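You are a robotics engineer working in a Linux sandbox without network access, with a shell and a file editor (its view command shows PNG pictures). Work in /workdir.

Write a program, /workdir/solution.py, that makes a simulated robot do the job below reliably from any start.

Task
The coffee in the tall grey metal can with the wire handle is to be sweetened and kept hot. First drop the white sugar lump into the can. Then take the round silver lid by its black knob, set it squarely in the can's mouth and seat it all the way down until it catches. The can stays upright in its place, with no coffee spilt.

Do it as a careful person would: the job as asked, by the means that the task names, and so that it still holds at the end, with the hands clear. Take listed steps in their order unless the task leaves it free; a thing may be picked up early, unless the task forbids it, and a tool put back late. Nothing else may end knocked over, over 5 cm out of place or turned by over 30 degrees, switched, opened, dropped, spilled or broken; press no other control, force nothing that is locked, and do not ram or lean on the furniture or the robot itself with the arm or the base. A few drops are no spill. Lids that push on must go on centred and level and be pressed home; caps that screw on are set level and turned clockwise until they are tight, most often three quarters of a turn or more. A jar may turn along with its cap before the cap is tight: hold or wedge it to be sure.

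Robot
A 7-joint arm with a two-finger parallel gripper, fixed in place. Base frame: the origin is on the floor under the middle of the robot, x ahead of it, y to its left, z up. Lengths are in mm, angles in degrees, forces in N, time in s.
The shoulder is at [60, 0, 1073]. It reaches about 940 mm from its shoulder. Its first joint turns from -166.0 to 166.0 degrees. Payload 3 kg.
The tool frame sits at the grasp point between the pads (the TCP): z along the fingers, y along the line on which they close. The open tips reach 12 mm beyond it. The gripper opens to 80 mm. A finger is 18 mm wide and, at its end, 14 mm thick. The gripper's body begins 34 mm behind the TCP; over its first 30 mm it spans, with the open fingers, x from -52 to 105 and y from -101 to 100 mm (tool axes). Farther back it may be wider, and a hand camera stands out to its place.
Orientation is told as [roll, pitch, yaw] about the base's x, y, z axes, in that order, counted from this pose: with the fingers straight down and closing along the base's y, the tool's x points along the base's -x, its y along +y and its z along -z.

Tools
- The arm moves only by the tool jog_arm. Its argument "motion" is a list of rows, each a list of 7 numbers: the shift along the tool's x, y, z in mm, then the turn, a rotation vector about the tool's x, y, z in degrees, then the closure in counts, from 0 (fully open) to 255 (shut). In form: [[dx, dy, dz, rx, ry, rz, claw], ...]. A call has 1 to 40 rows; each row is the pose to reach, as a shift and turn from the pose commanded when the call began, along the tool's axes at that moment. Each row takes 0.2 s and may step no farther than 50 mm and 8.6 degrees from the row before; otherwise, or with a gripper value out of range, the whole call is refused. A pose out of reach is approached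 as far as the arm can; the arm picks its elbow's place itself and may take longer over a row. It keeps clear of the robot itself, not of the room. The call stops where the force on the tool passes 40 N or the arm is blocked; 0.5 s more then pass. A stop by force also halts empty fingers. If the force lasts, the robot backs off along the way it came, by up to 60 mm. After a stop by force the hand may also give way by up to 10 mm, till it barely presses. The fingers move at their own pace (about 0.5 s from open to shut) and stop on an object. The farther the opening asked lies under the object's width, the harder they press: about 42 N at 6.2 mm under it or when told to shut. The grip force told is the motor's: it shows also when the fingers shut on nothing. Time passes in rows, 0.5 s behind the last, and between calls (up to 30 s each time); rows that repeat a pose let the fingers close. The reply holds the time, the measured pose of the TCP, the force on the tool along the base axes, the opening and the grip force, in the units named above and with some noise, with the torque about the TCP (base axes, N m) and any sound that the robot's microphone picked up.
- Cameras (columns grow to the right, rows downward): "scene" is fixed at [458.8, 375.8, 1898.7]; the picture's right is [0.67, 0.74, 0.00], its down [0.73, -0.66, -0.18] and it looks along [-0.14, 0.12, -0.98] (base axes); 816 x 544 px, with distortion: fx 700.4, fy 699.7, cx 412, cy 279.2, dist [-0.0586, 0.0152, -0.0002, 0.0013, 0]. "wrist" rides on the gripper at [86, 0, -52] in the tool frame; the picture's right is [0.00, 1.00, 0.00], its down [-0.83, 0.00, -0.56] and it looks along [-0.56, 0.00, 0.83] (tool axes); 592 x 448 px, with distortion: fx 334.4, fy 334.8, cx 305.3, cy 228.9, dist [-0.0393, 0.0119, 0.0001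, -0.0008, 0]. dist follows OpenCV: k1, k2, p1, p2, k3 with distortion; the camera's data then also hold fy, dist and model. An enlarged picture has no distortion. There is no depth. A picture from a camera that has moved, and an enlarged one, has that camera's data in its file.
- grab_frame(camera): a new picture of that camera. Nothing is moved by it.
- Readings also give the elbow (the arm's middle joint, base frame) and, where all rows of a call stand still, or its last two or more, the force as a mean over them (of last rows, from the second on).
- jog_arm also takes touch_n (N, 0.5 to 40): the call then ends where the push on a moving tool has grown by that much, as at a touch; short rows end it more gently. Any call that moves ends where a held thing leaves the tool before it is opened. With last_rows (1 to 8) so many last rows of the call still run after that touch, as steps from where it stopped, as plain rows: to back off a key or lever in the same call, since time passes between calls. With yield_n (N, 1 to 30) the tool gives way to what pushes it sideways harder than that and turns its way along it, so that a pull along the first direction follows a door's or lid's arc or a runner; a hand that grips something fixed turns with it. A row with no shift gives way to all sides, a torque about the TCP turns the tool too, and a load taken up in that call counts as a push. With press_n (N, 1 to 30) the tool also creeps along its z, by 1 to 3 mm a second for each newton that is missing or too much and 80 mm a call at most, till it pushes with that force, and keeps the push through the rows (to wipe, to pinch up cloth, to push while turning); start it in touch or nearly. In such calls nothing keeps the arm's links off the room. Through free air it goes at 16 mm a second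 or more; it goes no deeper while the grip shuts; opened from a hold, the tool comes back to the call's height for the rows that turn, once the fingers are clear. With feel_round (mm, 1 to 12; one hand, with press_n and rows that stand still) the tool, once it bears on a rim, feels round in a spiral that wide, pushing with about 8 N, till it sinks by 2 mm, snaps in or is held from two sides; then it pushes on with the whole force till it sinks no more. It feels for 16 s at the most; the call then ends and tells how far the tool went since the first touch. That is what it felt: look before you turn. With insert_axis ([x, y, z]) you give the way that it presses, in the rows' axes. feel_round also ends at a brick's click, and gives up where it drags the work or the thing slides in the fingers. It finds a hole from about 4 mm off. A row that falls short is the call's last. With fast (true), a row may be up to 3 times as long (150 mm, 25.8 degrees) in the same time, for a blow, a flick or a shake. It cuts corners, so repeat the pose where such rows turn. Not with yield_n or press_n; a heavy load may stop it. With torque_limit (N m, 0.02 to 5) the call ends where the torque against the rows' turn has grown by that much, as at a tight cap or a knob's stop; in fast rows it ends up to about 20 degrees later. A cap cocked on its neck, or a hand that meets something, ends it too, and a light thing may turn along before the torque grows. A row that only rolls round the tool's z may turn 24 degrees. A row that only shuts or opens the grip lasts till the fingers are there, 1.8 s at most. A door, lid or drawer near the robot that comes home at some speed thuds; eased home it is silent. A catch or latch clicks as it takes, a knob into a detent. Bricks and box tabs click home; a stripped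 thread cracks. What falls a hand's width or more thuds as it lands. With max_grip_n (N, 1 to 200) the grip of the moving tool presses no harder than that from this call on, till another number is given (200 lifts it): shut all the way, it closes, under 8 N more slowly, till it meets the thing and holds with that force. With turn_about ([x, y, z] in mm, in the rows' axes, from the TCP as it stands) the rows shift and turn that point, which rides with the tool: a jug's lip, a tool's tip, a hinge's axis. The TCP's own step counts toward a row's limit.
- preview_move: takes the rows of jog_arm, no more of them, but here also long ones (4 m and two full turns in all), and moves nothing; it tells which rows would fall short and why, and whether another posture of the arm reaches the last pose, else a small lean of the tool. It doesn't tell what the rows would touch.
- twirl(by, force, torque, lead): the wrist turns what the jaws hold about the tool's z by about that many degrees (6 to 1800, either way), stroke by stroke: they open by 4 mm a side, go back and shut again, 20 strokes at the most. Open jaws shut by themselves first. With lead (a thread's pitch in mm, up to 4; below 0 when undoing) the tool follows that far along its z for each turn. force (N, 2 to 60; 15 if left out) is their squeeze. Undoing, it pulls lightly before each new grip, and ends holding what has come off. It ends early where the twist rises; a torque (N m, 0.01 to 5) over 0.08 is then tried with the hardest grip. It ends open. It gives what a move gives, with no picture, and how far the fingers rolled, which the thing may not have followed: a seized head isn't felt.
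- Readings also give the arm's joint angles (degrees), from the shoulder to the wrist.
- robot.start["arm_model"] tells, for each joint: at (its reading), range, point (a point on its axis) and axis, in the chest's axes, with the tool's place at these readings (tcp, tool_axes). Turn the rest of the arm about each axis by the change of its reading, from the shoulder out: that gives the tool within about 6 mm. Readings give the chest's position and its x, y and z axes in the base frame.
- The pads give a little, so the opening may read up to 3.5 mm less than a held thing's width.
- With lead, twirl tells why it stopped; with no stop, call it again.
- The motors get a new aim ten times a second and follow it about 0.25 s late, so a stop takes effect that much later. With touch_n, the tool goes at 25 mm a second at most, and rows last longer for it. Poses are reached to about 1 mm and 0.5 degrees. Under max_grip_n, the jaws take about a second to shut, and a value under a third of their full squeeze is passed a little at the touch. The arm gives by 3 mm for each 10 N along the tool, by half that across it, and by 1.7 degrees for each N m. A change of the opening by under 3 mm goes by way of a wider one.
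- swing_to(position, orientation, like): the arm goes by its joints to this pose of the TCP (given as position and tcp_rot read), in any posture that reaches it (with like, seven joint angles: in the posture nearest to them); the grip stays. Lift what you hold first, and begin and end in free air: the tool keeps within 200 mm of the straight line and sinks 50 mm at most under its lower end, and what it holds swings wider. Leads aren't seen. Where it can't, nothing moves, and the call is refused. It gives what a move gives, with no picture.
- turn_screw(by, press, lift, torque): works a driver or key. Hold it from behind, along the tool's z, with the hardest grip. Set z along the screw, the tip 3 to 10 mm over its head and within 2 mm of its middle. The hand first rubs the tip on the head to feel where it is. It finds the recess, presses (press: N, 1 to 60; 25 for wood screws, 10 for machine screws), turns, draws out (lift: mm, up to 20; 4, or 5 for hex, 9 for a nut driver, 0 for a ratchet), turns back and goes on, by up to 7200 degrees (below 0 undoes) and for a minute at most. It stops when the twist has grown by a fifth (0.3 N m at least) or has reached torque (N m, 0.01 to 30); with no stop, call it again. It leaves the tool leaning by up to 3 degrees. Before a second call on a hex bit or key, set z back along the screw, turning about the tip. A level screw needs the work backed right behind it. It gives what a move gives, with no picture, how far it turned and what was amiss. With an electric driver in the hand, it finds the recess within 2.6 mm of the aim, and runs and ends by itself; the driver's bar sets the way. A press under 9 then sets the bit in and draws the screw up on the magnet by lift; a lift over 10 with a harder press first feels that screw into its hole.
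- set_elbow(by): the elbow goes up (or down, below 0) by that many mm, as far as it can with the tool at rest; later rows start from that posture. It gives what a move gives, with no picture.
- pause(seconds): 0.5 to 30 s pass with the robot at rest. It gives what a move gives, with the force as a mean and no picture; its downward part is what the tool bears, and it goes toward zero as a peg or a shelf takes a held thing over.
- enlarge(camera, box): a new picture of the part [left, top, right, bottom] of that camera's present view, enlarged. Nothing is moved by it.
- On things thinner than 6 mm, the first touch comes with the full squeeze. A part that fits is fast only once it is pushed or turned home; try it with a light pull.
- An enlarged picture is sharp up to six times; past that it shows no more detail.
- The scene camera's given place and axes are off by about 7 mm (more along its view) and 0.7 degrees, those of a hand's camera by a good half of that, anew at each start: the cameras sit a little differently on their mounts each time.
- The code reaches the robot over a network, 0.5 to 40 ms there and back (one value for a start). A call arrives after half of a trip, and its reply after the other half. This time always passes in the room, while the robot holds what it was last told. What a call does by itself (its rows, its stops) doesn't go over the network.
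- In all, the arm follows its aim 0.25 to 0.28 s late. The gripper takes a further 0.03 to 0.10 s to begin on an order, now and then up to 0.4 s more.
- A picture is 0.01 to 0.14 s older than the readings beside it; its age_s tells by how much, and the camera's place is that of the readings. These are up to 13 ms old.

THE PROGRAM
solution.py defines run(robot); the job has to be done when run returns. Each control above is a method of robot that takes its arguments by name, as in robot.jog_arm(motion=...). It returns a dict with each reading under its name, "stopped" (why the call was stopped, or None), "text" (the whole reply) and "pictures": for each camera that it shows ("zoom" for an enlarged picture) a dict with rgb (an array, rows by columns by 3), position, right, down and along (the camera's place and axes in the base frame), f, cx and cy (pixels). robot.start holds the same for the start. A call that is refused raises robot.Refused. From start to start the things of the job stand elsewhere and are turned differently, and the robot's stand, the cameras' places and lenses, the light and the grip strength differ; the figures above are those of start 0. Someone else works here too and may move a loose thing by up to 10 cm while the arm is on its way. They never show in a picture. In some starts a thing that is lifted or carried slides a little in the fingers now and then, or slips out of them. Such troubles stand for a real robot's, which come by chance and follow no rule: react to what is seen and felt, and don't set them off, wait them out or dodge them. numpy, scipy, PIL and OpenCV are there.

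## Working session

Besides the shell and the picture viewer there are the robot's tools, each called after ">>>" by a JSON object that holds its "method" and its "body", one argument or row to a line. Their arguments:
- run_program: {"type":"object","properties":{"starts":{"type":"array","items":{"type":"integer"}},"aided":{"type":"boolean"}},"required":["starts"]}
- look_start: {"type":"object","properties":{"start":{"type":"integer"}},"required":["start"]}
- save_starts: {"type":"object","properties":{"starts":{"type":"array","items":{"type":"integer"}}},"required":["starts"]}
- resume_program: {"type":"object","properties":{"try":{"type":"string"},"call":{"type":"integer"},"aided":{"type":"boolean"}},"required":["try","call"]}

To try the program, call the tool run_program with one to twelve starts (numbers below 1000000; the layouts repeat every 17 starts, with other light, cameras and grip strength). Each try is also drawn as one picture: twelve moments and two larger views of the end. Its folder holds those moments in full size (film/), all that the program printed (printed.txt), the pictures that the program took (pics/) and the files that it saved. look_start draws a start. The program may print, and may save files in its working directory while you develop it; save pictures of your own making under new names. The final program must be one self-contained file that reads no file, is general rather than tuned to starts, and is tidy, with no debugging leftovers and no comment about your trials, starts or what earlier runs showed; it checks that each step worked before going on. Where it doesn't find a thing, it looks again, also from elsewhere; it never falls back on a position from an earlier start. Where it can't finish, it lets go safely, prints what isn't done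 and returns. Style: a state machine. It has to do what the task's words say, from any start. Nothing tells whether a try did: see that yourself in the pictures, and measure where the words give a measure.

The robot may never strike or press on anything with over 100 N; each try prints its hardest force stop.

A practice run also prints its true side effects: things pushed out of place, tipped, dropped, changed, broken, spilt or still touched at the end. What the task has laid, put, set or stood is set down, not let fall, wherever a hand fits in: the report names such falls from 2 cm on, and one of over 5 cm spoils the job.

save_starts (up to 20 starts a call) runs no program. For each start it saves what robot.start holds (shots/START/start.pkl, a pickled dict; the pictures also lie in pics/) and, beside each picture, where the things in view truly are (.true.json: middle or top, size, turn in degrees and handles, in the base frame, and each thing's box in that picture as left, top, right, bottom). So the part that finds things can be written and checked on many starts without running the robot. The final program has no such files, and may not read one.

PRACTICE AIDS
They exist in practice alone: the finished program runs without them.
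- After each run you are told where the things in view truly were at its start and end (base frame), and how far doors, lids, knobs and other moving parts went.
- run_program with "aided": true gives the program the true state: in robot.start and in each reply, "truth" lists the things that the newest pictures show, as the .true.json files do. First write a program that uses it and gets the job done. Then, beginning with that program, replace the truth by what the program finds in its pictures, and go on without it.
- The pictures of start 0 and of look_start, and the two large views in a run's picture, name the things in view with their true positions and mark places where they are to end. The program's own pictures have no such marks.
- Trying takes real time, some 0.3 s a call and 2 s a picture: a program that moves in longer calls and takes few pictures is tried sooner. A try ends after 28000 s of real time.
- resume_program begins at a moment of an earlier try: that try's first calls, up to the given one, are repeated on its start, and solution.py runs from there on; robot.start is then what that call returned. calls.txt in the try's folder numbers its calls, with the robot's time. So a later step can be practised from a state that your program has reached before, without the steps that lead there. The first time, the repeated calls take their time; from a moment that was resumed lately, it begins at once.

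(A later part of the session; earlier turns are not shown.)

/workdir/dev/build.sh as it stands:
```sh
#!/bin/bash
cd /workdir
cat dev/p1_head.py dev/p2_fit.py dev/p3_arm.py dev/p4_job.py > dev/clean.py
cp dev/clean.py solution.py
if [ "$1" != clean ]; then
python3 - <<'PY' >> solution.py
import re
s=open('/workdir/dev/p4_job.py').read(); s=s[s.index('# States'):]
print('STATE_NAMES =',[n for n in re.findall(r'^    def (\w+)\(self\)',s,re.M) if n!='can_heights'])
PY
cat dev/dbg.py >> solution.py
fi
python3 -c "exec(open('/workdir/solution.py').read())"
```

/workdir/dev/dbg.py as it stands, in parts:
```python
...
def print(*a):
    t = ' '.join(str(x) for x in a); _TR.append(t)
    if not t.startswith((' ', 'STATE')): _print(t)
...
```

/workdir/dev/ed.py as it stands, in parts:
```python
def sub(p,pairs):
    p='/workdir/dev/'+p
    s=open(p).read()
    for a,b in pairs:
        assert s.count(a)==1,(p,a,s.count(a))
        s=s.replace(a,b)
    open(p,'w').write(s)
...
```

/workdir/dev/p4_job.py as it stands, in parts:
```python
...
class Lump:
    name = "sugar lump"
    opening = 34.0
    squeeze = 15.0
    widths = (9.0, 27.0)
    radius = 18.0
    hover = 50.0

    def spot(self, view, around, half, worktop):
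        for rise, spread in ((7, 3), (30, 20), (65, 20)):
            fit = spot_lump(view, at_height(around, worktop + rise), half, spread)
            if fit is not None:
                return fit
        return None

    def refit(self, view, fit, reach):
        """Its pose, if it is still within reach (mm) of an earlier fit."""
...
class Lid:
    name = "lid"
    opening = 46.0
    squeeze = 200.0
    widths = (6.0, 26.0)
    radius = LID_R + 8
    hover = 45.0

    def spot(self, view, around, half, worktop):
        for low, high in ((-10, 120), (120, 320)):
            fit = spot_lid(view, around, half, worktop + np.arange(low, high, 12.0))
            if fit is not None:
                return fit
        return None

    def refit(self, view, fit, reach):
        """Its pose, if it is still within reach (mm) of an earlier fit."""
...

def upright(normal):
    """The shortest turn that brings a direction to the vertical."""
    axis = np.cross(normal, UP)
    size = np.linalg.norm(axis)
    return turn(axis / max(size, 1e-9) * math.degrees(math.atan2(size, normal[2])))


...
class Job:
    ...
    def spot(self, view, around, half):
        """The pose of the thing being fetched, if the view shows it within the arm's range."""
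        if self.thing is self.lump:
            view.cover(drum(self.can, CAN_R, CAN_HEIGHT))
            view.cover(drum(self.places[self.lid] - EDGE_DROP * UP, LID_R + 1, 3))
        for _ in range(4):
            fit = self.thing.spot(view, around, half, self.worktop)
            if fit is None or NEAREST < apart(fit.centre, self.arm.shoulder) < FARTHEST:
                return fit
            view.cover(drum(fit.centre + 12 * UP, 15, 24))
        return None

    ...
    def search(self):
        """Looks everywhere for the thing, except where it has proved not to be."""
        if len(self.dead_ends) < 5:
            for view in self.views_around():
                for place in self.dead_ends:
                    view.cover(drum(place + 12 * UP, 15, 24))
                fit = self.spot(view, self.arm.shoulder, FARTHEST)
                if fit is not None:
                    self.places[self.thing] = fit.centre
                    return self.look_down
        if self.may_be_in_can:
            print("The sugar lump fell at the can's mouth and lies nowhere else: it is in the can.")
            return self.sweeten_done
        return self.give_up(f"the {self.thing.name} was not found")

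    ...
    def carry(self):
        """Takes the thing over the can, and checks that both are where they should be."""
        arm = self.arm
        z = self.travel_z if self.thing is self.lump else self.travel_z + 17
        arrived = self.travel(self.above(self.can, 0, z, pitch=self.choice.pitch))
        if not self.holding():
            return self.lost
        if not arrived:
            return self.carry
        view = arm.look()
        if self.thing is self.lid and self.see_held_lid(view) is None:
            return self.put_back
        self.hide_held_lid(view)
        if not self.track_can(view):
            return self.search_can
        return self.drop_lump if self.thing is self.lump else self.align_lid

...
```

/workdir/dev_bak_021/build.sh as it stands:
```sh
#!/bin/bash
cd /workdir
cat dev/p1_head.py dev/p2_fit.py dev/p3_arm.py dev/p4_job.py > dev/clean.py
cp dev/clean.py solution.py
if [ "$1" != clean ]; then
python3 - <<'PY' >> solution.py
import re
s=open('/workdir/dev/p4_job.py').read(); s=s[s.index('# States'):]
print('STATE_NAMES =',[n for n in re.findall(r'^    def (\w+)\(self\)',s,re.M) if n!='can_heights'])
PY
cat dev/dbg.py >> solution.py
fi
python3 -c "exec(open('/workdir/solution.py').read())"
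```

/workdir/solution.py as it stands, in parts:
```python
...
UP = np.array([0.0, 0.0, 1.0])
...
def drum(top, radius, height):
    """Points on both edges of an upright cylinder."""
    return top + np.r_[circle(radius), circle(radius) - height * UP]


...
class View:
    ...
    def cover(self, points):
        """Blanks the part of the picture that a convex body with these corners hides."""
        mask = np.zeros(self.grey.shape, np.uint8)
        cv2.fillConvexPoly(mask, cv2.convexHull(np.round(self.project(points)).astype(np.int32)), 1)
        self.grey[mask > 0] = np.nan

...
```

```bash
cd /workdir && cat dev/ed.py && cat dev/p3_arm.py
```

```text
def sub(p,pairs):
    p='/workdir/dev/'+p
    s=open(p).read()
    for a,b in pairs:
        assert s.count(a)==1,(p,a,s.count(a))
        s=s.replace(a,b)
    open(p,'w').write(s)
def between(p,a,b,new):
    p='/workdir/dev/'+p
    s=open(p).read(); i=s.index(a); j=s.index(b,i)
    open(p,'w').write(s[:i]+new+s[j:])


# ------------------------------------------------------------------- the arm

TIP_REACH = 12.0        # of the fingertips beyond the TCP
FULL_OPENING = 80.0
NEAREST = 300.0         # to the shoulder that the hand works,
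FARTHEST = 920.0        # and farthest


class Pose:
    """A place and axes of the tool."""

    def __init__(self, position, axes):
        self.position = np.array(position, float)
        self.axes = axes

    def shifted(self, shift):
        return Pose(self.position + shift, self.axes)

    def backed_off(self, distance):
        return self.shifted(-distance * self.axes[:, 2])

    def towards(self, other, share):
        rotvec = Rotation.from_matrix(other.axes @ self.axes.T).as_rotvec(degrees=True)
        return Pose(self.position + share * (other.position - self.position),
                    turn(share * rotvec) @ self.axes)

    def line_to(self, goal, step):
        """Poses up to the goal, each at most one step and 8 degrees from the last."""
        count = math.ceil(max(np.linalg.norm(goal.position - self.position) / step,
                              angle_between(self.axes, goal.axes) / 8.0, 1))
        return [self.towards(goal, (i + 1) / count) for i in range(count)]

    def to_base(self, points):
        return self.position + np.asarray(points) @ self.axes.T


class Arm:
    """Moves in base coordinates, and keeps the latest readings."""

    def __init__(self, robot):
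        self.robot = robot
        self.mount = np.zeros(6)
        self.claw = 0
        self.sounds = ""
        self.read(robot.start)
        self.aim = self.pose
        model = robot.start["arm_model"]
        shoulder, elbow, wrist = (np.array(model["point"][i]) for i in (1, 3, 5))
        along = np.array(model["tool_axes"]) @ (wrist - model["tcp"])
        self.shoulder = shoulder + robot.start["chest position"]
        self.span = np.linalg.norm(elbow - shoulder) + np.linalg.norm(wrist - elbow)
        self.wrist_behind = abs(along[2])
        self.wrist_aside = math.hypot(along[0], along[1])

    def read(self, reply):
        rotation = Rotation.from_euler("xyz", reply["tcp_rot"], degrees=True)
        self.pose = Pose(reply["position"], rotation.as_matrix() @ FINGERS_DOWN)
        self.opening = reply["gripper_width"]
        self.force = np.array(reply.get("mean force", reply["wrist_force"]), float)
        self.stopped = reply["stopped"]
        self.sounds += " " + str(reply.get("heard") or "")

    def bearing(self, point):
        return math.degrees(math.atan2(point[1] - self.shoulder[1], point[0] - self.shoulder[0]))

    def wrist(self, pose):
        """Where the forearm ends at a pose."""
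        behind = pose.backed_off(self.wrist_behind).position
        inward = self.shoulder - behind
        inward -= (inward @ pose.axes[:, 2]) * pose.axes[:, 2]
        return behind + self.wrist_aside * inward / np.linalg.norm(inward)

    def forearm(self, pose):
        """The middles of balls that cover the forearm's end, which bulges to the left."""
        bearing = self.bearing(pose.position)
        left, ahead = heading(bearing + 90), heading(bearing)
        return self.wrist(pose) + np.array([0 * left, 75 * left, 60 * left - 90 * ahead + 25 * UP])

    def slack(self, pose):
        """How far the arm is from being stretched at a pose."""
        return self.span - np.linalg.norm(self.wrist(pose) - self.shoulder)

    def within_reach(self, pose):
        """The pose, drawn in towards the shoulder as far as needed."""
        inward = -heading(self.bearing(pose.position))
        while self.slack(pose) < 15 and apart(pose.position, self.shoulder) > NEAREST:
            pose = pose.shifted(4 * inward)
        return pose

    def jog(self, poses, **options):
        """Runs through the poses as rows; tells whether all of them ran."""
        for first in range(0, len(poses), 40):
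            rows = []
            for pose in poses[first:first + 40]:
                shift = self.aim.axes.T @ (pose.position - self.aim.position)
                rotvec = Rotation.from_matrix(self.aim.axes.T @ pose.axes).as_rotvec(degrees=True)
                rows.append([*map(float, shift), *map(float, rotvec), self.claw])
            self.read(self.robot.jog_arm(motion=rows, **options))
            astray = np.linalg.norm(self.pose.position - pose.position) > 8
            self.aim = self.pose if self.stopped or astray else pose
            if self.stopped:
                return False
        return True

    def move(self, *waypoints, step=40.0, **options):
        """Goes along straight lines, and comes to rest at the last waypoint."""
        legs = zip((self.aim, *waypoints), waypoints)
        poses = [pose for a, b in legs for pose in a.line_to(b, step)]
        return self.jog(poses + poses[-1:] * 2, **options)

    def settle(self, goal, tolerance=1.0):
        """Goes to a pose and takes out what the arm misses it by."""
        for _ in range(3):
            if not self.move(goal, step=20.0):
                return False
            if (np.linalg.norm(self.pose.position - goal.position) < tolerance
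                    and angle_between(self.pose.axes, goal.axes) < 0.6):
                break
            self.aim = self.pose
        return True

    def feel_to(self, goal):
        """Goes slowly to a pose, the last bit slowest; tells whether it touched nothing."""
        distance = np.linalg.norm(goal.position - self.aim.position)
        near = self.aim.towards(goal, 1 - 14 / max(distance, 14))
        poses = self.aim.line_to(near, 5.0) + near.line_to(goal, 2.0)
        return self.jog(poses + [goal] * 2, touch_n=3.0)

    def press(self, force, rows, **options):
        self.jog([self.aim] * rows, press_n=force, **options)
        self.aim = self.pose

    def set_opening(self, opening):
        """The fingers take this opening during the next move."""
        self.claw = round(255 * (1 - opening / FULL_OPENING))

    def grip(self, opening, **options):
        self.set_opening(opening)
        self.jog([self.aim] * 2, **options)

    def look(self, camera="wrist"):
        picture = self.robot.grab_frame(camera=camera)["pictures"][camera]
        if camera == "scene":
            return View(picture)
        view = View(picture, self.mount)
        for side in (-1, 1):
            view.cover(self.pose.to_base([(x, side * (self.opening / 2 + y), z) for x in (-10, 10)
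                                          for y, z in ((-1, 13), (16, 13), (-1, -30), (42, -30))]))
        return view


# ------------------------------------------------------------ choosing a grasp

def grid(xs, ys, z):
    return np.array([(x, y, z) for x in xs for y in ys], float)


Choice = namedtuple("Choice", "yaw pitch shift")    # shift: of the pads along their width

HAND_BODY = np.r_[grid((-30, 0, 30), np.linspace(-101, 101, 13), -34),      # palm
                  grid((-52,), (-22, 0, 22), -36),                           # box on its back
                  grid((55, 80, 105), (-24, 0, 24), -38),                    # camera
                  grid((-30, 30), (-101, 101), -95),
                  drum(-130 * UP, 50, 100)[::4]]                             # flange
FOREARM_R = 58.0


def fingertips(opening):
    ys = opening / 2 + np.array([0.0, 7.0, 14.0])
    return grid((-9, 0, 9), np.r_[ys, -ys], TIP_REACH)


def cylinder_gap(points, top, radius):
    """Distances from an upright cylinder with that top; below 0 inside it."""
    across = np.hypot(*(points[:, :2] - top[:2]).T) - radius
    above = points[:, 2] - top[2]
    outside = np.hypot(np.maximum(across, 0), np.maximum(above, 0))
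    return outside + np.minimum(np.maximum(across, above), 0)


class Surroundings:
    """What stands around a thing: known cylinders, and whatever doesn't look like worktop."""
    CLUTTER_HEIGHT = 28.0

    def __init__(self, view, centre, radius, ground, cylinders):
        self.ground = ground
        self.cylinders = cylinders
        self.plan = plan = Plan(view, at_height(centre, ground + 10), 180, 2.0)
        red, green, blue = np.moveaxis(plan.blur(plan.rgb, 3.0), 2, 0)
        total = red + green + blue + 30
        looks = np.dstack([(green - red) / total / 0.055, (green - blue) / total / 0.06,
                           np.log(total) / 0.9])
        distance = np.hypot(*np.moveaxis(plan.points[..., :2] - centre[:2], 2, 0))
        worktop = np.median(looks[(distance > radius) & (distance < radius + 30)], axis=0)
        clutter = (np.linalg.norm(looks - worktop, axis=2) > 1) & (distance > radius) & plan.seen
        for top, width in cylinders:
            clutter &= np.hypot(*np.moveaxis(plan.points[..., :2] - top[:2], 2, 0)) > width + 6
        self.clutter = cv2.morphologyEx(clutter.astype(np.uint8), cv2.MORPH_OPEN, plan.disc(2))
        self.free = cv2.distanceTransform(1 - self.clutter, cv2.DIST_L2, 3) * plan.step

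    def free_radius(self, points):
        cells = (points[:, :2] - self.plan.points[0, 0, :2]) / self.plan.step
        return ndimage.map_coordinates(self.free, cells.T[::-1], order=1, mode="nearest")

    def known_gap(self, points):
        return min(cylinder_gap(points, top, radius).min() for top, radius in self.cylinders)

    def gap(self, points):
        """The least distance of the points from anything that stands on the ground."""
        above = np.maximum(points[:, 2] - self.ground - self.CLUTTER_HEIGHT, 0)
        return min(np.hypot(self.free_radius(points), above).min(), self.known_gap(points))

    def risk(self, arm, path, opening):
        """A cost for how closely a path to a grasp passes things; infinite if it hits one."""
        poses = [a.towards(b, share) for a, b in zip(path, path[1:])
                 for share in (0.25, 0.5, 0.75, 1)]
        body = np.concatenate([pose.to_base(HAND_BODY) for pose in poses])
        tips = np.concatenate([pose.to_base(fingertips(opening)) for pose in poses])
        arm_gap = self.known_gap(np.concatenate([arm.forearm(pose) for pose in poses])) - FOREARM_R
        if min(self.known_gap(body), arm_gap) < 3:
            return math.inf
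        body_gap = min(self.gap(body), body[:, 2].min() - self.ground, arm_gap)
        overhang = np.mean(self.free_radius(path[-1].to_base(HAND_BODY)) < 5)
        return max(0, 16 - body_gap) ** 2 / 4 + max(0, 10 - self.gap(tips)) ** 2 + 10 * overhang
```

```bash
cd /workdir && cat dev/p1_head.py dev/p2_fit.py
```

```text
"""Drop the sugar lump into the coffee can, then press the lid onto the can.

The scene camera tells roughly where things are. The wrist camera, whose
mount is calibrated on the can's rim, measures each thing right before it is
used. Lengths are in mm, angles in degrees, forces in N; base frame.
"""
import itertools
import math
from collections import Counter, namedtuple

import cv2
import numpy as np
from scipy import ndimage
from scipy.optimize import least_squares
from scipy.spatial.transform import Rotation

# The things. The lid's place is the middle of its knob's widest ring, the can's
# is the middle of its rim, and the lump's is its own middle.
LID_R = 47.5
KNOB_R = 11.5
STEM_R = 4.8
STEM_DROP = 14.8        # from the lid's place down to the foot of the knob's stem,
EDGE_DROP = 20.0        # to the lid's upper edge,
LID_DROP = 26.0         # and to its underside
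RIM_R = 43.5
CAN_R = 62.0
CAN_HEIGHT = 170.0
LUMP_WIDTH = 18.0
LUMP_HEIGHT = 14.0

# The heights within which a worktop is searched.
WORKTOP_RANGE = (730.0, 970.0)

UP = np.array([0.0, 0.0, 1.0])
FINGERS_DOWN = np.diag([-1.0, 1.0, -1.0])


# ------------------------------------------------------------------ geometry

def turn(rotvec):
    return Rotation.from_rotvec(rotvec, degrees=True).as_matrix()


def heading(angle):
    return np.array([math.cos(math.radians(angle)), math.sin(math.radians(angle)), 0.0])


def circle(radius, count=48):
    angles = np.arange(count) * 2 * np.pi / count
    return radius * np.c_[np.cos(angles), np.sin(angles), np.zeros(count)]


def drum(top, radius, height):
    """Points on both edges of an upright cylinder."""
    return top + np.r_[circle(radius), circle(radius) - height * UP]


def at_height(point, z):
    return np.array([point[0], point[1], z], float)


def apart(a, b):
    """The horizontal distance between two points."""
    return math.hypot(a[0] - b[0], a[1] - b[1])


def tool_axes(yaw, pitch=0.0):
    """Fingers down; the wrist camera looks towards yaw, and pitch raises its gaze."""
    return turn(yaw * UP) @ turn([0.0, -pitch, 0.0]) @ FINGERS_DOWN


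def angle_between(a, b):
    return math.degrees(Rotation.from_matrix(a.T @ b).magnitude())


# ------------------------------------------------------------------ pictures

class View:
    """A picture with its camera; mount is a correction (shift, turn) in camera axes."""

    def __init__(self, picture, mount=np.zeros(6)):
        self.picture = picture
        self.rgb = np.asarray(picture["rgb"], np.float32)
        self.grey = self.rgb.mean(2)
        self.focal = np.array([picture["f"], picture.get("fy", picture["f"])])
        self.middle = np.array([picture["cx"], picture["cy"]])
        self.dist = np.array(picture.get("dist", np.zeros(5)), float)
        self.given_position = np.array(picture["position"], float)
        axes = np.array([picture["right"], picture["down"], picture["along"]], float).T
        self.given_axes = Rotation.from_matrix(axes).as_matrix()
        self.remount(mount)

    def remount(self, mount):
        self.position = self.given_position + self.given_axes @ mount[:3]
        self.axes = self.given_axes @ turn(mount[3:])

    def project(self, points):
        """Pixels of points; those far outside the view get a place off the picture."""
        local = (np.asarray(points, float) - self.position) @ self.axes
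        depth = np.maximum(local[..., 2], 1e-3)
        x = np.clip(local[..., 0] / depth, -2, 2)
        y = np.clip(local[..., 1] / depth, -2, 2)
        k1, k2, p1, p2, k3 = self.dist
        r2 = x * x + y * y
        gain = 1 + r2 * (k1 + r2 * (k2 + r2 * k3))
        u = x * gain + 2 * p1 * x * y + p2 * (r2 + 2 * x * x)
        v = y * gain + 2 * p2 * x * y + p1 * (r2 + 2 * y * y)
        return np.stack([u, v], -1) * self.focal + self.middle

    def pixels(self, uv):
        """Grey values at pixels, NaN where covered or outside the picture."""
        return ndimage.map_coordinates(self.grey, [uv[..., 1], uv[..., 0]], order=1, cval=np.nan)

    def shade(self, points):
        return self.pixels(self.project(points))

    def cover(self, points):
        """Blanks the part of the picture that a convex body with these corners hides."""
        mask = np.zeros(self.grey.shape, np.uint8)
        cv2.fillConvexPoly(mask, cv2.convexHull(np.round(self.project(points)).astype(np.int32)), 1)
        self.grey[mask > 0] = np.nan

    def along_ray(self, point, z):
        """The point at height z that is seen in the same place as the given one."""
        ray = point - self.position
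        return self.position + ray * (z - self.position[2]) / ray[2]

    def pixel_size(self, point):
        return np.linalg.norm(point - self.position) / self.focal[0]


class Plan:
    """A view redrawn to scale as if seen from above, true for the height of centre."""

    def __init__(self, view, centre, half, step):
        offsets = np.arange(-half, half + step / 2, step)
        x, y = np.meshgrid(centre[0] + offsets, centre[1] + offsets)
        self.step = step
        self.points = np.stack([x, y, np.full_like(x, centre[2])], -1)
        uv = view.project(self.points).astype(np.float32)
        rows, columns = view.grey.shape
        self.seen = (uv >= 0).all(-1) & (uv <= [columns - 1, rows - 1]).all(-1)
        self.rgb = cv2.remap(view.rgb, uv, None, cv2.INTER_LINEAR, borderMode=cv2.BORDER_REPLICATE)
        self.grey = self.rgb.mean(2)

    def blur(self, image, sigma):
        return cv2.GaussianBlur(image, (0, 0), sigma / self.step)

    def disc(self, radius):
        size = 2 * round(radius / self.step) + 1
        return cv2.getStructuringElement(cv2.MORPH_ELLIPSE, (size, size))

    def ring_mean(self, image, inner, outer):
        reach = math.ceil(outer / self.step)
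        distance = np.hypot(*np.mgrid[-reach:reach + 1, -reach:reach + 1]) * self.step
        kernel = ((distance >= inner) & (distance <= outer)).astype(np.float32)
        return cv2.filter2D(image, -1, kernel / kernel.sum())

    def peaks(self, response, spacing, count):
        """The places of the highest local maxima of a response."""
        top = (response == cv2.dilate(response, self.disc(spacing))) & self.seen & (response > 0)
        return self.points[top][np.argsort(-response[top])[:count]]


def contrast(bright, dark):
    """Between -1 and 1, whatever the exposure; 0 where nothing is seen."""
    return np.nan_to_num((bright - dark) / (bright + dark + 20.0))


def climb(score, start, step, dimensions=2):
    """Moves a point over a shrinking grid to the best score nearby: (score, point)."""
    best = (score(start), start)
    for size in (step, step / 2, step / 4):
        for _ in range(3):
            moves = size * np.r_[np.eye(3)[:dimensions], -np.eye(3)[:dimensions]]
            trial = max(((score(best[1] + m), best[1] + m) for m in moves), key=lambda t: t[0])
            if trial[0] <= best[0]:
                break
            best = trial
    return best


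def ranked(found, least, spacing):
    """The points of (score, point) pairs, best first, without weak ones and doubles."""
    points = []
    for score, point in sorted(found, key=lambda t: -t[0]):
        if score >= least and all(apart(point, other) > spacing for other in points):
            points.append(point)
    return points


# ------------------------------------------------------- finding things roughly

RING = circle(1.0)


def lid_score(view, centre):
    """A smooth bright disc with a sharp edge and a dark knob over its middle."""
    margin = max(2.5, 1.8 * view.pixel_size(centre))
    radii = np.array([30.0, 37.0, LID_R - margin, LID_R + margin])
    inner, middle, edge, outside = view.shade(centre - EDGE_DROP * UP + radii[:, None, None] * RING)
    knob = view.shade(centre + 2 * UP + 6.0 * RING[::6])
    if np.isnan(outside).mean() > 0.4 or np.isnan(knob).any():
        return 0.0
    sharp = np.clip(abs(contrast(edge, outside)) / 0.25, 0, 1).mean()
    rough = abs(contrast(inner, middle)) + abs(contrast(middle, edge))
    dark = contrast(np.nanmedian(middle), np.percentile(knob, 75))
    return sharp * (1 - np.clip(rough / 0.3, 0, 1).mean()) * np.clip(dark / 0.35, 0, 1)


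def find_lid(view, around, half, heights):
    """Places where the lid may be, best first."""
    plan = Plan(view, at_height(around, np.mean(heights)), half, 2.0)
    knobs = contrast(plan.ring_mean(plan.grey, 15, 30), plan.ring_mean(plan.grey, 0, 7))
    found = []
    for knob in plan.peaks(knobs, 12, 40):
        places = [view.along_ray(knob, z + 2) - 2 * UP for z in heights]
        found.append(max(((lid_score(view, p), p) for p in places), key=lambda t: t[0]))
    found.sort(key=lambda t: -t[0])
    return ranked([climb(lambda p: lid_score(view, p), p, 3.0) for _, p in found[:5]], 0.25, 30)


def rim_score(view, centre):
    """A thin bright ring."""
    pixel = view.pixel_size(centre)
    radii = RIM_R + np.array([-1.0, 0.0, 1.0]) * max(3.0, 2.6 * pixel)
    inside, rim, outside = view.shade(centre + radii[:, None, None] * RING)
    ridge = 0.7 * contrast(rim, inside) + 0.3 * contrast(rim, outside)
    ridge = np.minimum(ridge, 2 * np.minimum(contrast(rim, inside), contrast(rim, outside)))
    return np.clip(ridge / 0.2, -0.3, 1).mean()


def coffee_score(view, centre):
    """How much of the mouth shows something nearly black."""
    inside = view.shade(centre + np.array([6.0, 14.0, 22.0, 30.0])[:, None, None] * RING)
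    black = 0.16 * np.nanpercentile(view.grey[::4, ::4], 80)
    return np.mean(np.nan_to_num(inside, nan=255.0) < black)


def find_can(view, around, half, heights):
    """Places where the can's rim may be, best first."""
    found = []
    level = np.mean(heights)
    plan = Plan(view, at_height(around, level), half, 1.25)
    lines = contrast(plan.grey, cv2.morphologyEx(plan.grey, cv2.MORPH_OPEN, plan.disc(4)))
    lines = np.minimum(lines, 0.2).astype(np.float32) * plan.seen
    for z in heights:
        radius = RIM_R * (view.position[2] - level) / (view.position[2] - z)
        rings = (plan.ring_mean(lines, radius - 1.3, radius + 1.3)
                 - plan.ring_mean(lines, radius - 16, radius - 4))
        for point in plan.peaks(rings, 10, 4):
            score, point = climb(lambda p: rim_score(view, p), view.along_ray(point, z), 1.0)
            found.append((score * (0.6 + min(0.4, coffee_score(view, point))), point))
    return ranked(found, 0.28, 40)


def lump_score(view, centre):
    """A small, evenly white patch with darker things all round it."""
    inside = view.shade(centre + np.array([2.0, 5.5])[:, None, None] * RING[::4])
    slant = apart(centre, view.position) / (view.position[2] - centre[2])
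    outside = view.shade(centre + (np.array([16.0, 21.0]) + 6 * slant)[:, None, None] * RING)
    if np.isnan(inside).any() or np.isnan(outside).mean() > 0.4:
        return 0.0
    u, v = np.round(view.project(centre)).astype(int)
    colour = view.rgb[v, u]
    white = np.clip(2.0 - (colour.max() - colour.min()) / (0.22 * colour.max() + 1), 0, 1)
    return white * contrast(np.percentile(inside, 15), np.nanpercentile(outside, 80))


def find_lump(view, around, half):
    """Places at the height of around where the lump may be, best first."""
    plan = Plan(view, around, half, 1.5)
    white = plan.blur(plan.rgb.min(2), 1.0)
    core = plan.blur(cv2.erode(white, plan.disc(4.5)), 1.5)
    blobs = (core - plan.ring_mean(white, 18, 26)).astype(np.float32)
    found = [climb(lambda p: lump_score(view, p), p, 2.0) for p in plan.peaks(blobs, 12, 20)]
    return ranked(found, 0.1, 15)


# ------------------------------------------------------ measuring things finely

class Fit:
    """A measured pose; support is the share of the outline that lies on a seen edge."""

    def __init__(self, centre, axes=np.eye(3), support=0.0):
        self.centre = np.array(centre, float)
        self.axes = axes
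        self.support = support
        self.mount = None
        self.shape = None

    @property
    def tilt(self):
        return math.degrees(math.acos(min(1.0, self.axes[2, 2])))

    @property
    def yaw(self):
        return math.degrees(math.atan2(self.axes[1, 0], self.axes[0, 0]))


class Rim:
    """The can's rim, a bright line."""
    is_line = True

    def outline(self, view, fit):
        outward = circle(1.0, 96)
        return RIM_R * outward, np.cross(UP, outward)


class KnobbedDisc:
    """The lid's bright edge and, from close by, the near side of its dark knob and stem."""
    is_line = False

    def outline(self, view, fit):
        outward = circle(1.0, 96)
        points, bright_to_dark = [LID_R * outward - EDGE_DROP * UP], [outward]
        if view.pixel_size(fit.centre) < 0.5:
            sight = at_height(fit.axes.T @ (view.position - fit.centre), 0)
            facing = outward[::2] @ sight / np.linalg.norm(sight)
            ring = outward[::2][(facing > 0.1) & (facing < 0.82)]
            stem = outward[::2][facing > 0.3]
            points += [KNOB_R * ring, STEM_R * stem - STEM_DROP * UP]
            bright_to_dark += [-ring, -stem]
        return np.concatenate(points), np.cross(UP, np.concatenate(bright_to_dark))


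class Block:
    """The silhouette of a box."""
    is_line = False

    def __init__(self, size):
        self.size = np.array(size)
        self.corners = np.array(list(itertools.product((-0.5, 0.5), repeat=3))) * size

    def outline(self, view, fit):
        uv = view.project(fit.centre + self.corners @ fit.axes.T).astype(np.float32)
        hull = self.corners[cv2.convexHull(uv, clockwise=True, returnPoints=False).ravel()]
        points, tangents = [], []
        for a, b in zip(hull, np.roll(hull, -1, 0)):
            ends = view.project(fit.centre + np.array([a, b]) @ fit.axes.T)
            share = np.linalg.norm(ends[1] - ends[0]) * view.pixel_size(fit.centre) / self.size[0]
            for t in np.linspace(0.18, 0.82, min(10, round(8 * share))):
                points.append(a + t * (b - a))
                tangents.append((b - a) / np.linalg.norm(b - a))
        return np.reshape(points, (-1, 3)), np.reshape(tangents, (-1, 3))


RIM = Rim()
LID = KnobbedDisc()
FLAT_LUMP = Block((LUMP_WIDTH, LUMP_WIDTH, LUMP_HEIGHT))
LUMP_ON_SIDE = Block((LUMP_WIDTH, LUMP_HEIGHT, LUMP_WIDTH))


def trace(view, shape, fit, reach):
    """Seeks the outline within reach (mm) of its predicted place.

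    Returns the points of the shape that should show, their normals and found
    places in the picture, and which of them were found.
    """
    body, tangents = shape.outline(view, fit)
    points = fit.centre + body @ fit.axes.T
    uv = view.project(points)
    along = view.project(points + 0.5 * tangents @ fit.axes.T) - uv
    normals = along[:, ::-1] * [-1, 1] / (np.linalg.norm(along, axis=1, keepdims=True) + 1e-9)
    pixel = view.pixel_size(fit.centre)
    span = round(4 * max(2.0, reach / pixel))
    side = round(4 * max(2.5, 2.4 / pixel)) if shape.is_line else 8
    offsets = np.arange(-span - side, span + side + 1) / 4
    profile = view.pixels(uv[:, None] + offsets[:, None] * normals[:, None])
    shows = np.isfinite(profile).all(1)
    profile = np.nan_to_num(profile)
    level = ndimage.gaussian_filter1d(profile, 16, axis=1) + 20
    if shape.is_line:
        smooth = ndimage.gaussian_filter1d(profile, side / 4, axis=1)
        flanks = np.maximum(np.roll(smooth, side, 1), np.roll(smooth, -side, 1))
        strength = (smooth - flanks) / level
    else:
        strength = -12 * ndimage.gaussian_filter1d(profile, 3, axis=1, order=1) / level
    strength = strength[:, side:-side]
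    best = strength.argmax(1)
    found = (strength.max(1) > 0.06) & (best > 0) & (best < 2 * span)
    places = uv + (best[:, None] - span) / 4 * normals
    return body[shows], normals[shows], places[shows], found[shows]


def fit_shape(views, shape, guess, spread, reaches, calibrate=False):
    """Fits a shape's pose to its outline in the views.

    spread: how far the guess is trusted, as three shifts and three turns.
    reaches: how far the outline is sought in each round.
    calibrate: also fits the mount of the camera that took all the views.
    """
    spread = np.r_[spread, [4.0] * 3, [0.5] * 3] if calibrate else np.array(spread, float)

    def posed(x):
        change = x * spread
        fit = Fit(guess.centre + change[:3], turn(change[3:6]) @ guess.axes)
        fit.shape = shape
        if calibrate:
            fit.mount = change[6:]
            for view in views:
                view.remount(fit.mount)
        return fit

    def misses(x, traces):
        fit = posed(x)
        return [((view.project(fit.centre + body @ fit.axes.T) - places) * normals).sum(1)[found]
                for view, (body, normals, places, found) in zip(views, traces)]

    def residuals(x, traces, scale):
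        miss = np.concatenate(misses(x, traces))
        return np.r_[np.sign(miss) * scale * np.sqrt(np.log1p((miss / scale) ** 2)), x]

    x = np.zeros(len(spread))
    for reach in reaches:
        fit = posed(x)
        traces = [trace(view, shape, fit, reach) for view in views]
        if min(len(body) for body, *_ in traces) < 12:
            return fit
        scale = max(0.7, 0.25 * reach / views[0].pixel_size(fit.centre))
        x = least_squares(residuals, x, args=(traces, scale), max_nfev=25).x
    supports = [np.sum(abs(miss) < max(1.0, 0.5 / view.pixel_size(fit.centre))) / len(body)
                for view, miss, (body, *_) in zip(views, misses(x, traces), traces)]
    fit = posed(x)
    fit.support = min(supports)
    return fit


def best_fit(fits, least):
    """The fit with the most support, if that is enough; a later one must be clearly better."""
    best = None
    for fit in fits:
        if fit.support >= (least if best is None else best.support + 0.04):
            best = fit
            if fit.support > 0.95:
                break
    return best


def spot_can(view, around, half, heights):
    fits = (fit_shape([view], RIM, Fit(place), [20, 20, np.ptp(heights) + 1, 0, 0, 0], (5, 3, 2))
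            for place in find_can(view, around, half, heights)[:3])
    return best_fit(fits, 0.55)


def spot_lid(view, around, half, heights):
    tilt = 10 if view.pixel_size(at_height(around, np.mean(heights))) < 1.3 else 0
    fits = (fit_shape([view], LID, Fit(place), [30, 30, 80, tilt, tilt, 0], (8, 5, 3, 2))
            for place in find_lid(view, around, half, heights)[:3])
    return best_fit(fits, 0.6)


def spot_lump(view, around, half, height_spread):
    """Glints can have a block's outline too, but don't stand out all round as a lump does."""
    ways = [(FLAT_LUMP, yaw) for yaw in (0, 30, 60)]
    ways += [(LUMP_ON_SIDE, yaw) for yaw in (0, 45, 90, 135)]
    spread = [8, 8, height_spread, 0, 0, 40]
    fits = (fit_shape([view], shape, Fit(place, turn(yaw * UP)), spread, (7, 4, 2, 1.5))
            for place in find_lump(view, around, half)[:6] for shape, yaw in ways)
    return best_fit((fit for fit in fits if fit.support + lump_score(view, fit.centre) > 1.1), 0.75)
```

```bash
cd /workdir && python3 - <<'PY'
import sys; sys.path.insert(0,'dev')
from ed import sub
sub('p4_job.py',[
("""    radius = 18.0
    hover = 50.0
""","""    radius = 18.0
    hover = 50.0
    extra_height = 0.0      # at which it is carried
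"""),
("""    hover = 45.0
""","""    hover = 45.0
    extra_height = 17.0
"""),
("""        z = self.travel_z if self.thing is self.lump else self.travel_z + 17
""","""        z = self.travel_z + self.thing.extra_height
"""),
("""            view.cover(drum(fit.centre + 12 * UP, 15, 24))
""","""            rule_out(view, fit.centre)
"""),
("""                    view.cover(drum(place + 12 * UP, 15, 24))
""","""                    rule_out(view, place)
"""),
("""def upright(normal):""","""def rule_out(view, place):
    \"\"\"Blanks a small spot of a view, so that nothing is found there again.\"\"\"
    view.cover(drum(place + 12 * UP, 15, 24))


def upright(normal):"""),
("""            print("The sugar lump fell at the can's mouth and lies nowhere else: it is in the can.")
""","""            print("The sugar lump fell at the can's mouth and shows nowhere: taken to be inside.")
"""),
])
PY
dev/build.sh clean && awk 'length>100' solution.py; wc -l solution.py; python3 -m pyflakes solution.py 2>&1 | head
```

```text
1261 solution.py
python3.13: No module named pyflakes
```

>>> {"method": "run_program", "body": {
  "starts": [2000,2001,2002,2003,2004,2005,2006,2007,2008,2009,2010,2011]
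}}

```text
start 2000: the program ran to its end; ended at 93 s after 48 calls; force stops 0; side effects: none; picture: runs/026_start2000/film.png
truly, at the start (base frame, mm): sugar lump middle [347.0, 480.0, 857.0], turned -151.0 degrees; milk can middle [523.0, 441.0, 997.0], turned -135.0 degrees; milk can bail middle [590.0, 374.0, 1048.0], turned to -100.0 degrees (shut -100.0, open 0.0)
truly, at the end (base frame, mm): milk can middle [523.0, 441.0, 997.0], turned -135.0 degrees; milk can lid middle [523.0, 441.0, 1098.0], turned -151.0 degrees; milk can bail middle [590.0, 374.0, 1048.0], turned to -100.0 degrees (shut -100.0, open 0.0); medium ring knob middle [519.0, 264.0, 876.0], turned to 0.0 degrees (shut 0.0, open 170.0)
truly, parts that move: milk can bail turns from -100 (shut) to 0 (open) degrees: -100 at the start, -100 to -100 on the way, -100 at the end; medium ring knob turns from 0 (shut) to 170 (open) degrees: 0 at the start, 0 to 0 on the way, 0 at the end; large ring knob turns from 0 (shut) to 170 (open) degrees: 0 at the start, 0 to 0 on the way, 0 at the end; wok ring knob turns from 0 (shut) to 170 (open) degrees: 0 at the start, 0 to 0 on the way, 0 at the end; simmer ring knob turns from 0 (shut) to 170 (open) degrees: 0 at the start, 0 to 0 on the way, 0 at the end; lighter button slides from 0 (shut) to 4 (open) mm: -0 at the start, -0 to -0 on the way, -0 at the end; crockery cupboard right drawer slides from 0 (shut) to 359 (open) mm: 0 at the start, 0 to 0 on the way, 0 at the end
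Done: the sugar is in the coffee and the lid has caught.

start 2001: the program ran to its end; ended at 93 s after 47 calls; force stops 0; side effects: none; picture: runs/026_start2001/film.png
truly, at the start (base frame, mm): sugar lump middle [155.0, 619.0, 857.0], turned -58.0 degrees; milk can middle [453.0, 441.0, 997.0], turned -135.0 degrees; milk can bail middle [520.0, 374.0, 1048.0], turned to -100.0 degrees (shut -100.0, open 0.0); wok ring knob middle [549.0, 163.0, 876.0], turned to 0.0 degrees (shut 0.0, open 170.0); simmer ring knob middle [602.0, 110.0, 876.0], turned to 0.0 degrees (shut 0.0, open 170.0); large ring knob middle [499.0, 214.0, 876.0], turned to 0.0 degrees (shut 0.0, open 170.0)
truly, at the end (base frame, mm): milk can middle [452.0, 441.0, 997.0], turned -135.0 degrees; milk can lid middle [452.0, 441.0, 1098.0], turned -164.0 degrees; milk can bail middle [519.0, 374.0, 1048.0], turned to -100.0 degrees (shut -100.0, open 0.0); medium ring knob middle [448.0, 264.0, 876.0], turned to 0.0 degrees (shut 0.0, open 170.0)
truly, parts that move: milk can bail turns from -100 (shut) to 0 (open) degrees: -100 at the start, -100 to -100 on the way, -100 at the end; wok ring knob turns from 0 (shut) to 170 (open) degrees: 0 at the start, 0 to 0 on the way, 0 at the end; simmer ring knob turns from 0 (shut) to 170 (open) degrees: 0 at the start, 0 to 0 on the way, 0 at the end; large ring knob turns from 0 (shut) to 170 (open) degrees: 0 at the start, 0 to 0 on the way, 0 at the end; medium ring knob turns from 0 (shut) to 170 (open) degrees: 0 at the start, 0 to 0 on the way, 0 at the end; lighter button slides from 0 (shut) to 4 (open) mm: -0 at the start, -0 to -0 on the way, -0 at the end; crockery cupboard right drawer slides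 from 0 (shut) to 359 (open) mm: 0 at the start, 0 to 0 on the way, 0 at the end
Done: the sugar is in the coffee and the lid has caught.

start 2002: the program ran to its end; ended at 97 s after 49 calls; force stops 0; side effects: none; picture: runs/026_start2002/film.png
truly, at the start (base frame, mm): sugar lump middle [217.0, 730.0, 857.0], turned 19.0 degrees; milk can middle [453.0, 512.0, 997.0], turned -135.0 degrees
truly, at the end (base frame, mm): milk can middle [453.0, 512.0, 997.0], turned -135.0 degrees; milk can lid middle [453.0, 512.0, 1098.0], turned -155.0 degrees; milk can bail middle [520.0, 445.0, 1048.0], turned to -100.0 degrees (shut -100.0, open 0.0); medium ring knob middle [448.0, 335.0, 876.0], turned to 0.0 degrees (shut 0.0, open 170.0)
truly, parts that move: milk can bail turns from -100 (shut) to 0 (open) degrees: -100 at the start, -100 to -100 on the way, -100 at the end; medium ring knob turns from 0 (shut) to 170 (open) degrees: 0 at the start, 0 to 0 on the way, 0 at the end; large ring knob turns from 0 (shut) to 170 (open) degrees: 0 at the start, 0 to 0 on the way, 0 at the end; wok ring knob turns from 0 (shut) to 170 (open) degrees: 0 at the start, 0 to 0 on the way, 0 at the end; simmer ring knob turns from 0 (shut) to 170 (open) degrees: 0 at the start, 0 to 0 on the way, 0 at the end; lighter button slides from 0 (shut) to 4 (open) mm: -0 at the start, -0 to -0 on the way, -0 at the end; flask pump slides from 0 (shut) to 22 (open) mm: -0 at the start, -0 to -0 on the way, -0 at the end; crockery cupboard right drawer slides from 0 (shut) to 359 (open) mm: 0 at the start, 0 to 0 on the way, 0 at the end
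Done: the sugar is in the coffee and the lid has caught.

start 2003: the program ran to its end; ended at 95 s after 49 calls; force stops 0; side effects: none; picture: runs/026_start2003/film.png
truly, at the start (base frame, mm): sugar lump middle [288.0, 616.0, 857.0], turned 81.0 degrees; milk can middle [559.0, 477.0, 997.0], turned -135.0 degrees
truly, at the end (base frame, mm): milk can middle [558.0, 477.0, 997.0], turned -135.0 degrees; milk can lid middle [558.0, 477.0, 1098.0], turned -145.0 degrees; milk can bail middle [625.0, 410.0, 1048.0], turned to -100.0 degrees (shut -100.0, open 0.0); medium ring knob middle [554.0, 300.0, 876.0], turned to 0.0 degrees (shut 0.0, open 170.0)
truly, parts that move: milk can bail turns from -100 (shut) to 0 (open) degrees: -100 at the start, -100 to -100 on the way, -100 at the end; medium ring knob turns from 0 (shut) to 170 (open) degrees: 0 at the start, 0 to 0 on the way, 0 at the end; large ring knob turns from 0 (shut) to 170 (open) degrees: 0 at the start, 0 to 0 on the way, 0 at the end; wok ring knob turns from 0 (shut) to 170 (open) degrees: 0 at the start, 0 to 0 on the way, 0 at the end; simmer ring knob turns from 0 (shut) to 170 (open) degrees: 0 at the start, 0 to 0 on the way, 0 at the end; lighter button slides from 0 (shut) to 4 (open) mm: -0 at the start, -0 to -0 on the way, -0 at the end; crockery cupboard right drawer slides from 0 (shut) to 359 (open) mm: 0 at the start, 0 to 0 on the way, 0 at the end
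Done: the sugar is in the coffee and the lid has caught.

start 2004: the program ran to its end; ended at 95 s after 50 calls; force stops 0; side effects: none; picture: runs/026_start2004/film.png
truly, at the start (base frame, mm): sugar lump middle [240.0, 549.0, 857.0], turned -26.0 degrees; milk can middle [453.0, 512.0, 997.0], turned -135.0 degrees; milk can bail middle [520.0, 445.0, 1048.0], turned to -100.0 degrees (shut -100.0, open 0.0)
truly, at the end (base frame, mm): milk can middle [453.0, 512.0, 997.0], turned -135.0 degrees; milk can lid middle [453.0, 512.0, 1098.0], turned -158.0 degrees; milk can bail middle [520.0, 445.0, 1048.0], turned to -100.0 degrees (shut -100.0, open 0.0); medium ring knob middle [448.0, 335.0, 876.0], turned to 0.0 degrees (shut 0.0, open 170.0)
truly, parts that move: milk can bail turns from -100 (shut) to 0 (open) degrees: -100 at the start, -100 to -100 on the way, -100 at the end; medium ring knob turns from 0 (shut) to 170 (open) degrees: 0 at the start, 0 to 0 on the way, 0 at the end; large ring knob turns from 0 (shut) to 170 (open) degrees: 0 at the start, 0 to 0 on the way, 0 at the end; wok ring knob turns from 0 (shut) to 170 (open) degrees: 0 at the start, 0 to 0 on the way, 0 at the end; simmer ring knob turns from 0 (shut) to 170 (open) degrees: 0 at the start, 0 to 0 on the way, 0 at the end; lighter button slides from 0 (shut) to 4 (open) mm: -0 at the start, -0 to -0 on the way, -0 at the end; crockery cupboard right drawer slides from 0 (shut) to 359 (open) mm: 0 at the start, 0 to 0 on the way, 0 at the end; flask pump slides from 0 (shut) to 22 (open) mm: -0 at the start, -0 to -0 on the way, -0 at the end
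Done: the sugar is in the coffee and the lid has caught.

start 2005: the program ran to its end; ended at 97 s after 54 calls; force stops 0; side effects: none; picture: runs/026_start2005/film.png
truly, at the start (base frame, mm): sugar lump middle [349.0, 557.0, 857.0], turned -61.0 degrees; milk can middle [523.0, 512.0, 997.0], turned -135.0 degrees; milk can bail middle [590.0, 445.0, 1048.0], turned to -100.0 degrees (shut -100.0, open 0.0)
truly, at the end (base frame, mm): milk can middle [523.0, 512.0, 997.0], turned -135.0 degrees; milk can lid middle [523.0, 512.0, 1098.0], turned -147.0 degrees; milk can bail middle [590.0, 445.0, 1048.0], turned to -100.0 degrees (shut -100.0, open 0.0); medium ring knob middle [519.0, 335.0, 876.0], turned to 0.0 degrees (shut 0.0, open 170.0)
truly, parts that move: milk can bail turns from -100 (shut) to 0 (open) degrees: -100 at the start, -100 to -100 on the way, -100 at the end; medium ring knob turns from 0 (shut) to 170 (open) degrees: 0 at the start, 0 to 0 on the way, 0 at the end; large ring knob turns from 0 (shut) to 170 (open) degrees: 0 at the start, 0 to 0 on the way, 0 at the end; wok ring knob turns from 0 (shut) to 170 (open) degrees: 0 at the start, 0 to 0 on the way, 0 at the end; simmer ring knob turns from 0 (shut) to 170 (open) degrees: 0 at the start, 0 to 0 on the way, 0 at the end; lighter button slides from 0 (shut) to 4 (open) mm: -0 at the start, -0 to -0 on the way, -0 at the end; crockery cupboard right drawer slides from 0 (shut) to 359 (open) mm: 0 at the start, 0 to 0 on the way, 0 at the end
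Done: the sugar is in the coffee and the lid has caught.

start 2006: the program ran to its end; ended at 96 s after 49 calls; force stops 0; side effects: none; picture: runs/026_start2006/film.png
truly, at the start (base frame, mm): sugar lump middle [238.0, 582.0, 857.0], turned -140.0 degrees; milk can middle [523.0, 512.0, 997.0], turned -135.0 degrees; milk can bail middle [590.0, 445.0, 1048.0], turned to -100.0 degrees (shut -100.0, open 0.0)
truly, at the end (base frame, mm): milk can middle [523.0, 512.0, 997.0], turned -135.0 degrees; milk can lid middle [523.0, 512.0, 1098.0], turned -147.0 degrees; milk can bail middle [590.0, 445.0, 1048.0], turned to -100.0 degrees (shut -100.0, open 0.0); medium ring knob middle [519.0, 335.0, 876.0], turned to 0.0 degrees (shut 0.0, open 170.0)
truly, parts that move: milk can bail turns from -100 (shut) to 0 (open) degrees: -100 at the start, -100 to -100 on the way, -100 at the end; medium ring knob turns from 0 (shut) to 170 (open) degrees: 0 at the start, 0 to 0 on the way, 0 at the end; large ring knob turns from 0 (shut) to 170 (open) degrees: 0 at the start, 0 to 0 on the way, 0 at the end; wok ring knob turns from 0 (shut) to 170 (open) degrees: 0 at the start, 0 to 0 on the way, 0 at the end; simmer ring knob turns from 0 (shut) to 170 (open) degrees: 0 at the start, 0 to 0 on the way, 0 at the end; lighter button slides from 0 (shut) to 4 (open) mm: -0 at the start, -0 to -0 on the way, -0 at the end; crockery cupboard right drawer slides from 0 (shut) to 359 (open) mm: 0 at the start, 0 to 0 on the way, 0 at the end; pot cupboard left door turns from 0 (shut) to 100 (open) degrees: 0 at the start, 0 to 0 on the way, 0 at the end
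Done: the sugar is in the coffee and the lid has caught.

start 2007: the program ran to its end; ended at 94 s after 49 calls; force stops 0; side effects: none; picture: runs/026_start2007/film.png
truly, at the start (base frame, mm): sugar lump middle [262.0, 503.0, 857.0], turned 101.0 degrees; milk can middle [453.0, 512.0, 997.0], turned -135.0 degrees; milk can bail middle [520.0, 445.0, 1048.0], turned to -100.0 degrees (shut -100.0, open 0.0)
truly, at the end (base frame, mm): milk can middle [452.0, 512.0, 997.0], turned -135.0 degrees; milk can lid middle [452.0, 512.0, 1098.0], turned -160.0 degrees; milk can bail middle [519.0, 445.0, 1048.0], turned to -100.0 degrees (shut -100.0, open 0.0); medium ring knob middle [448.0, 335.0, 876.0], turned to 0.0 degrees (shut 0.0, open 170.0)
truly, parts that move: milk can bail turns from -100 (shut) to 0 (open) degrees: -100 at the start, -100 to -100 on the way, -100 at the end; medium ring knob turns from 0 (shut) to 170 (open) degrees: 0 at the start, 0 to 0 on the way, 0 at the end; large ring knob turns from 0 (shut) to 170 (open) degrees: 0 at the start, 0 to 0 on the way, 0 at the end; wok ring knob turns from 0 (shut) to 170 (open) degrees: 0 at the start, 0 to 0 on the way, 0 at the end; lighter button slides from 0 (shut) to 4 (open) mm: -0 at the start, -0 to -0 on the way, -0 at the end; simmer ring knob turns from 0 (shut) to 170 (open) degrees: 0 at the start, 0 to 0 on the way, 0 at the end; flask pump slides from 0 (shut) to 22 (open) mm: -0 at the start, -0 to -0 on the way, -0 at the end; crockery cupboard right drawer slides from 0 (shut) to 359 (open) mm: 0 at the start, 0 to 0 on the way, 0 at the end
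Done: the sugar is in the coffee and the lid has caught.

start 2008: the program ran to its end; ended at 95 s after 49 calls; force stops 0; side effects: none; picture: runs/026_start2008/film.png
truly, at the start (base frame, mm): sugar lump middle [175.0, 669.0, 857.0], turned 148.0 degrees; milk can middle [453.0, 512.0, 997.0], turned -135.0 degrees; milk can bail middle [520.0, 445.0, 1048.0], turned to -100.0 degrees (shut -100.0, open 0.0)
truly, at the end (base frame, mm): milk can middle [453.0, 512.0, 997.0], turned -135.0 degrees; milk can lid middle [453.0, 512.0, 1098.0], turned -157.0 degrees; milk can bail middle [520.0, 445.0, 1048.0], turned to -100.0 degrees (shut -100.0, open 0.0); medium ring knob middle [448.0, 335.0, 876.0], turned to 0.0 degrees (shut 0.0, open 170.0)
truly, parts that move: milk can bail turns from -100 (shut) to 0 (open) degrees: -100 at the start, -100 to -100 on the way, -100 at the end; medium ring knob turns from 0 (shut) to 170 (open) degrees: 0 at the start, 0 to 0 on the way, 0 at the end; large ring knob turns from 0 (shut) to 170 (open) degrees: 0 at the start, 0 to 0 on the way, 0 at the end; wok ring knob turns from 0 (shut) to 170 (open) degrees: 0 at the start, 0 to 0 on the way, 0 at the end; simmer ring knob turns from 0 (shut) to 170 (open) degrees: 0 at the start, 0 to 0 on the way, 0 at the end; lighter button slides from 0 (shut) to 4 (open) mm: -0 at the start, -0 to -0 on the way, -0 at the end; flask pump slides from 0 (shut) to 22 (open) mm: -0 at the start, -0 to -0 on the way, -0 at the end; crockery cupboard right drawer slides from 0 (shut) to 359 (open) mm: 0 at the start, 0 to 0 on the way, 0 at the end
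Done: the sugar is in the coffee and the lid has caught.

start 2009: the program ran to its end; ended at 95 s after 50 calls; force stops 0; side effects: none; picture: runs/026_start2009/film.png
truly, at the start (base frame, mm): sugar lump middle [276.0, 564.0, 857.0], turned 84.0 degrees; milk can middle [523.0, 512.0, 997.0], turned -135.0 degrees; milk can bail middle [590.0, 445.0, 1048.0], turned to -100.0 degrees (shut -100.0, open 0.0)
truly, at the end (base frame, mm): milk can middle [523.0, 512.0, 997.0], turned -135.0 degrees; milk can lid middle [523.0, 512.0, 1098.0], turned -147.0 degrees; milk can bail middle [590.0, 445.0, 1048.0], turned to -100.0 degrees (shut -100.0, open 0.0); medium ring knob middle [519.0, 335.0, 876.0], turned to 0.0 degrees (shut 0.0, open 170.0)
truly, parts that move: milk can bail turns from -100 (shut) to 0 (open) degrees: -100 at the start, -100 to -100 on the way, -100 at the end; medium ring knob turns from 0 (shut) to 170 (open) degrees: 0 at the start, 0 to 0 on the way, 0 at the end; large ring knob turns from 0 (shut) to 170 (open) degrees: 0 at the start, 0 to 0 on the way, 0 at the end; wok ring knob turns from 0 (shut) to 170 (open) degrees: 0 at the start, 0 to 0 on the way, 0 at the end; simmer ring knob turns from 0 (shut) to 170 (open) degrees: 0 at the start, 0 to 0 on the way, 0 at the end; lighter button slides from 0 (shut) to 4 (open) mm: -0 at the start, -0 to -0 on the way, -0 at the end; crockery cupboard right drawer slides from 0 (shut) to 359 (open) mm: 0 at the start, 0 to 0 on the way, 0 at the end
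Done: the sugar is in the coffee and the lid has caught.

start 2010: the program ran to its end; ended at 96 s after 51 calls; force stops 0; side effects: none; picture: runs/026_start2010/film.png
truly, at the start (base frame, mm): sugar lump middle [458.0, 631.0, 857.0], turned 97.0 degrees; milk can middle [523.0, 441.0, 997.0], turned -135.0 degrees
truly, at the end (base frame, mm): milk can middle [524.0, 441.0, 997.0], turned -135.0 degrees; milk can lid middle [524.0, 441.0, 1098.0], turned -151.0 degrees; milk can bail middle [591.0, 374.0, 1048.0], turned to -100.0 degrees (shut -100.0, open 0.0); medium ring knob middle [519.0, 264.0, 876.0], turned to 0.0 degrees (shut 0.0, open 170.0)
truly, parts that move: milk can bail turns from -100 (shut) to 0 (open) degrees: -100 at the start, -100 to -100 on the way, -100 at the end; medium ring knob turns from 0 (shut) to 170 (open) degrees: 0 at the start, 0 to 0 on the way, 0 at the end; large ring knob turns from 0 (shut) to 170 (open) degrees: 0 at the start, 0 to 0 on the way, 0 at the end; wok ring knob turns from 0 (shut) to 170 (open) degrees: 0 at the start, 0 to 0 on the way, 0 at the end; simmer ring knob turns from 0 (shut) to 170 (open) degrees: 0 at the start, 0 to 0 on the way, 0 at the end; lighter button slides from 0 (shut) to 4 (open) mm: -0 at the start, -0 to -0 on the way, -0 at the end; crockery cupboard right drawer slides from 0 (shut) to 359 (open) mm: 0 at the start, 0 to 0 on the way, 0 at the end
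Done: the sugar is in the coffee and the lid has caught.

start 2011: the program ran to its end; ended at 94 s after 50 calls; force stops 0; side effects: none; picture: runs/026_start2011/film.png
truly, at the start (base frame, mm): sugar lump middle [314.0, 506.0, 857.0], turned -140.0 degrees; milk can middle [523.0, 512.0, 997.0], turned -135.0 degrees; milk can bail middle [590.0, 445.0, 1048.0], turned to -100.0 degrees (shut -100.0, open 0.0)
truly, at the end (base frame, mm): milk can middle [523.0, 512.0, 997.0], turned -135.0 degrees; milk can lid middle [523.0, 512.0, 1098.0], turned -146.0 degrees; milk can bail middle [590.0, 445.0, 1048.0], turned to -100.0 degrees (shut -100.0, open 0.0); medium ring knob middle [519.0, 335.0, 876.0], turned to 0.0 degrees (shut 0.0, open 170.0)
truly, parts that move: milk can bail turns from -100 (shut) to 0 (open) degrees: -100 at the start, -100 to -100 on the way, -100 at the end; medium ring knob turns from 0 (shut) to 170 (open) degrees: 0 at the start, 0 to 0 on the way, 0 at the end; large ring knob turns from 0 (shut) to 170 (open) degrees: 0 at the start, 0 to 0 on the way, 0 at the end; wok ring knob turns from 0 (shut) to 170 (open) degrees: 0 at the start, 0 to 0 on the way, 0 at the end; simmer ring knob turns from 0 (shut) to 170 (open) degrees: 0 at the start, 0 to 0 on the way, 0 at the end; lighter button slides from 0 (shut) to 4 (open) mm: -0 at the start, -0 to -0 on the way, -0 at the end; pot cupboard left door turns from 0 (shut) to 100 (open) degrees: 0 at the start, 0 to 0 on the way, 0 at the end
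Done: the sugar is in the coffee and the lid has caught.
```

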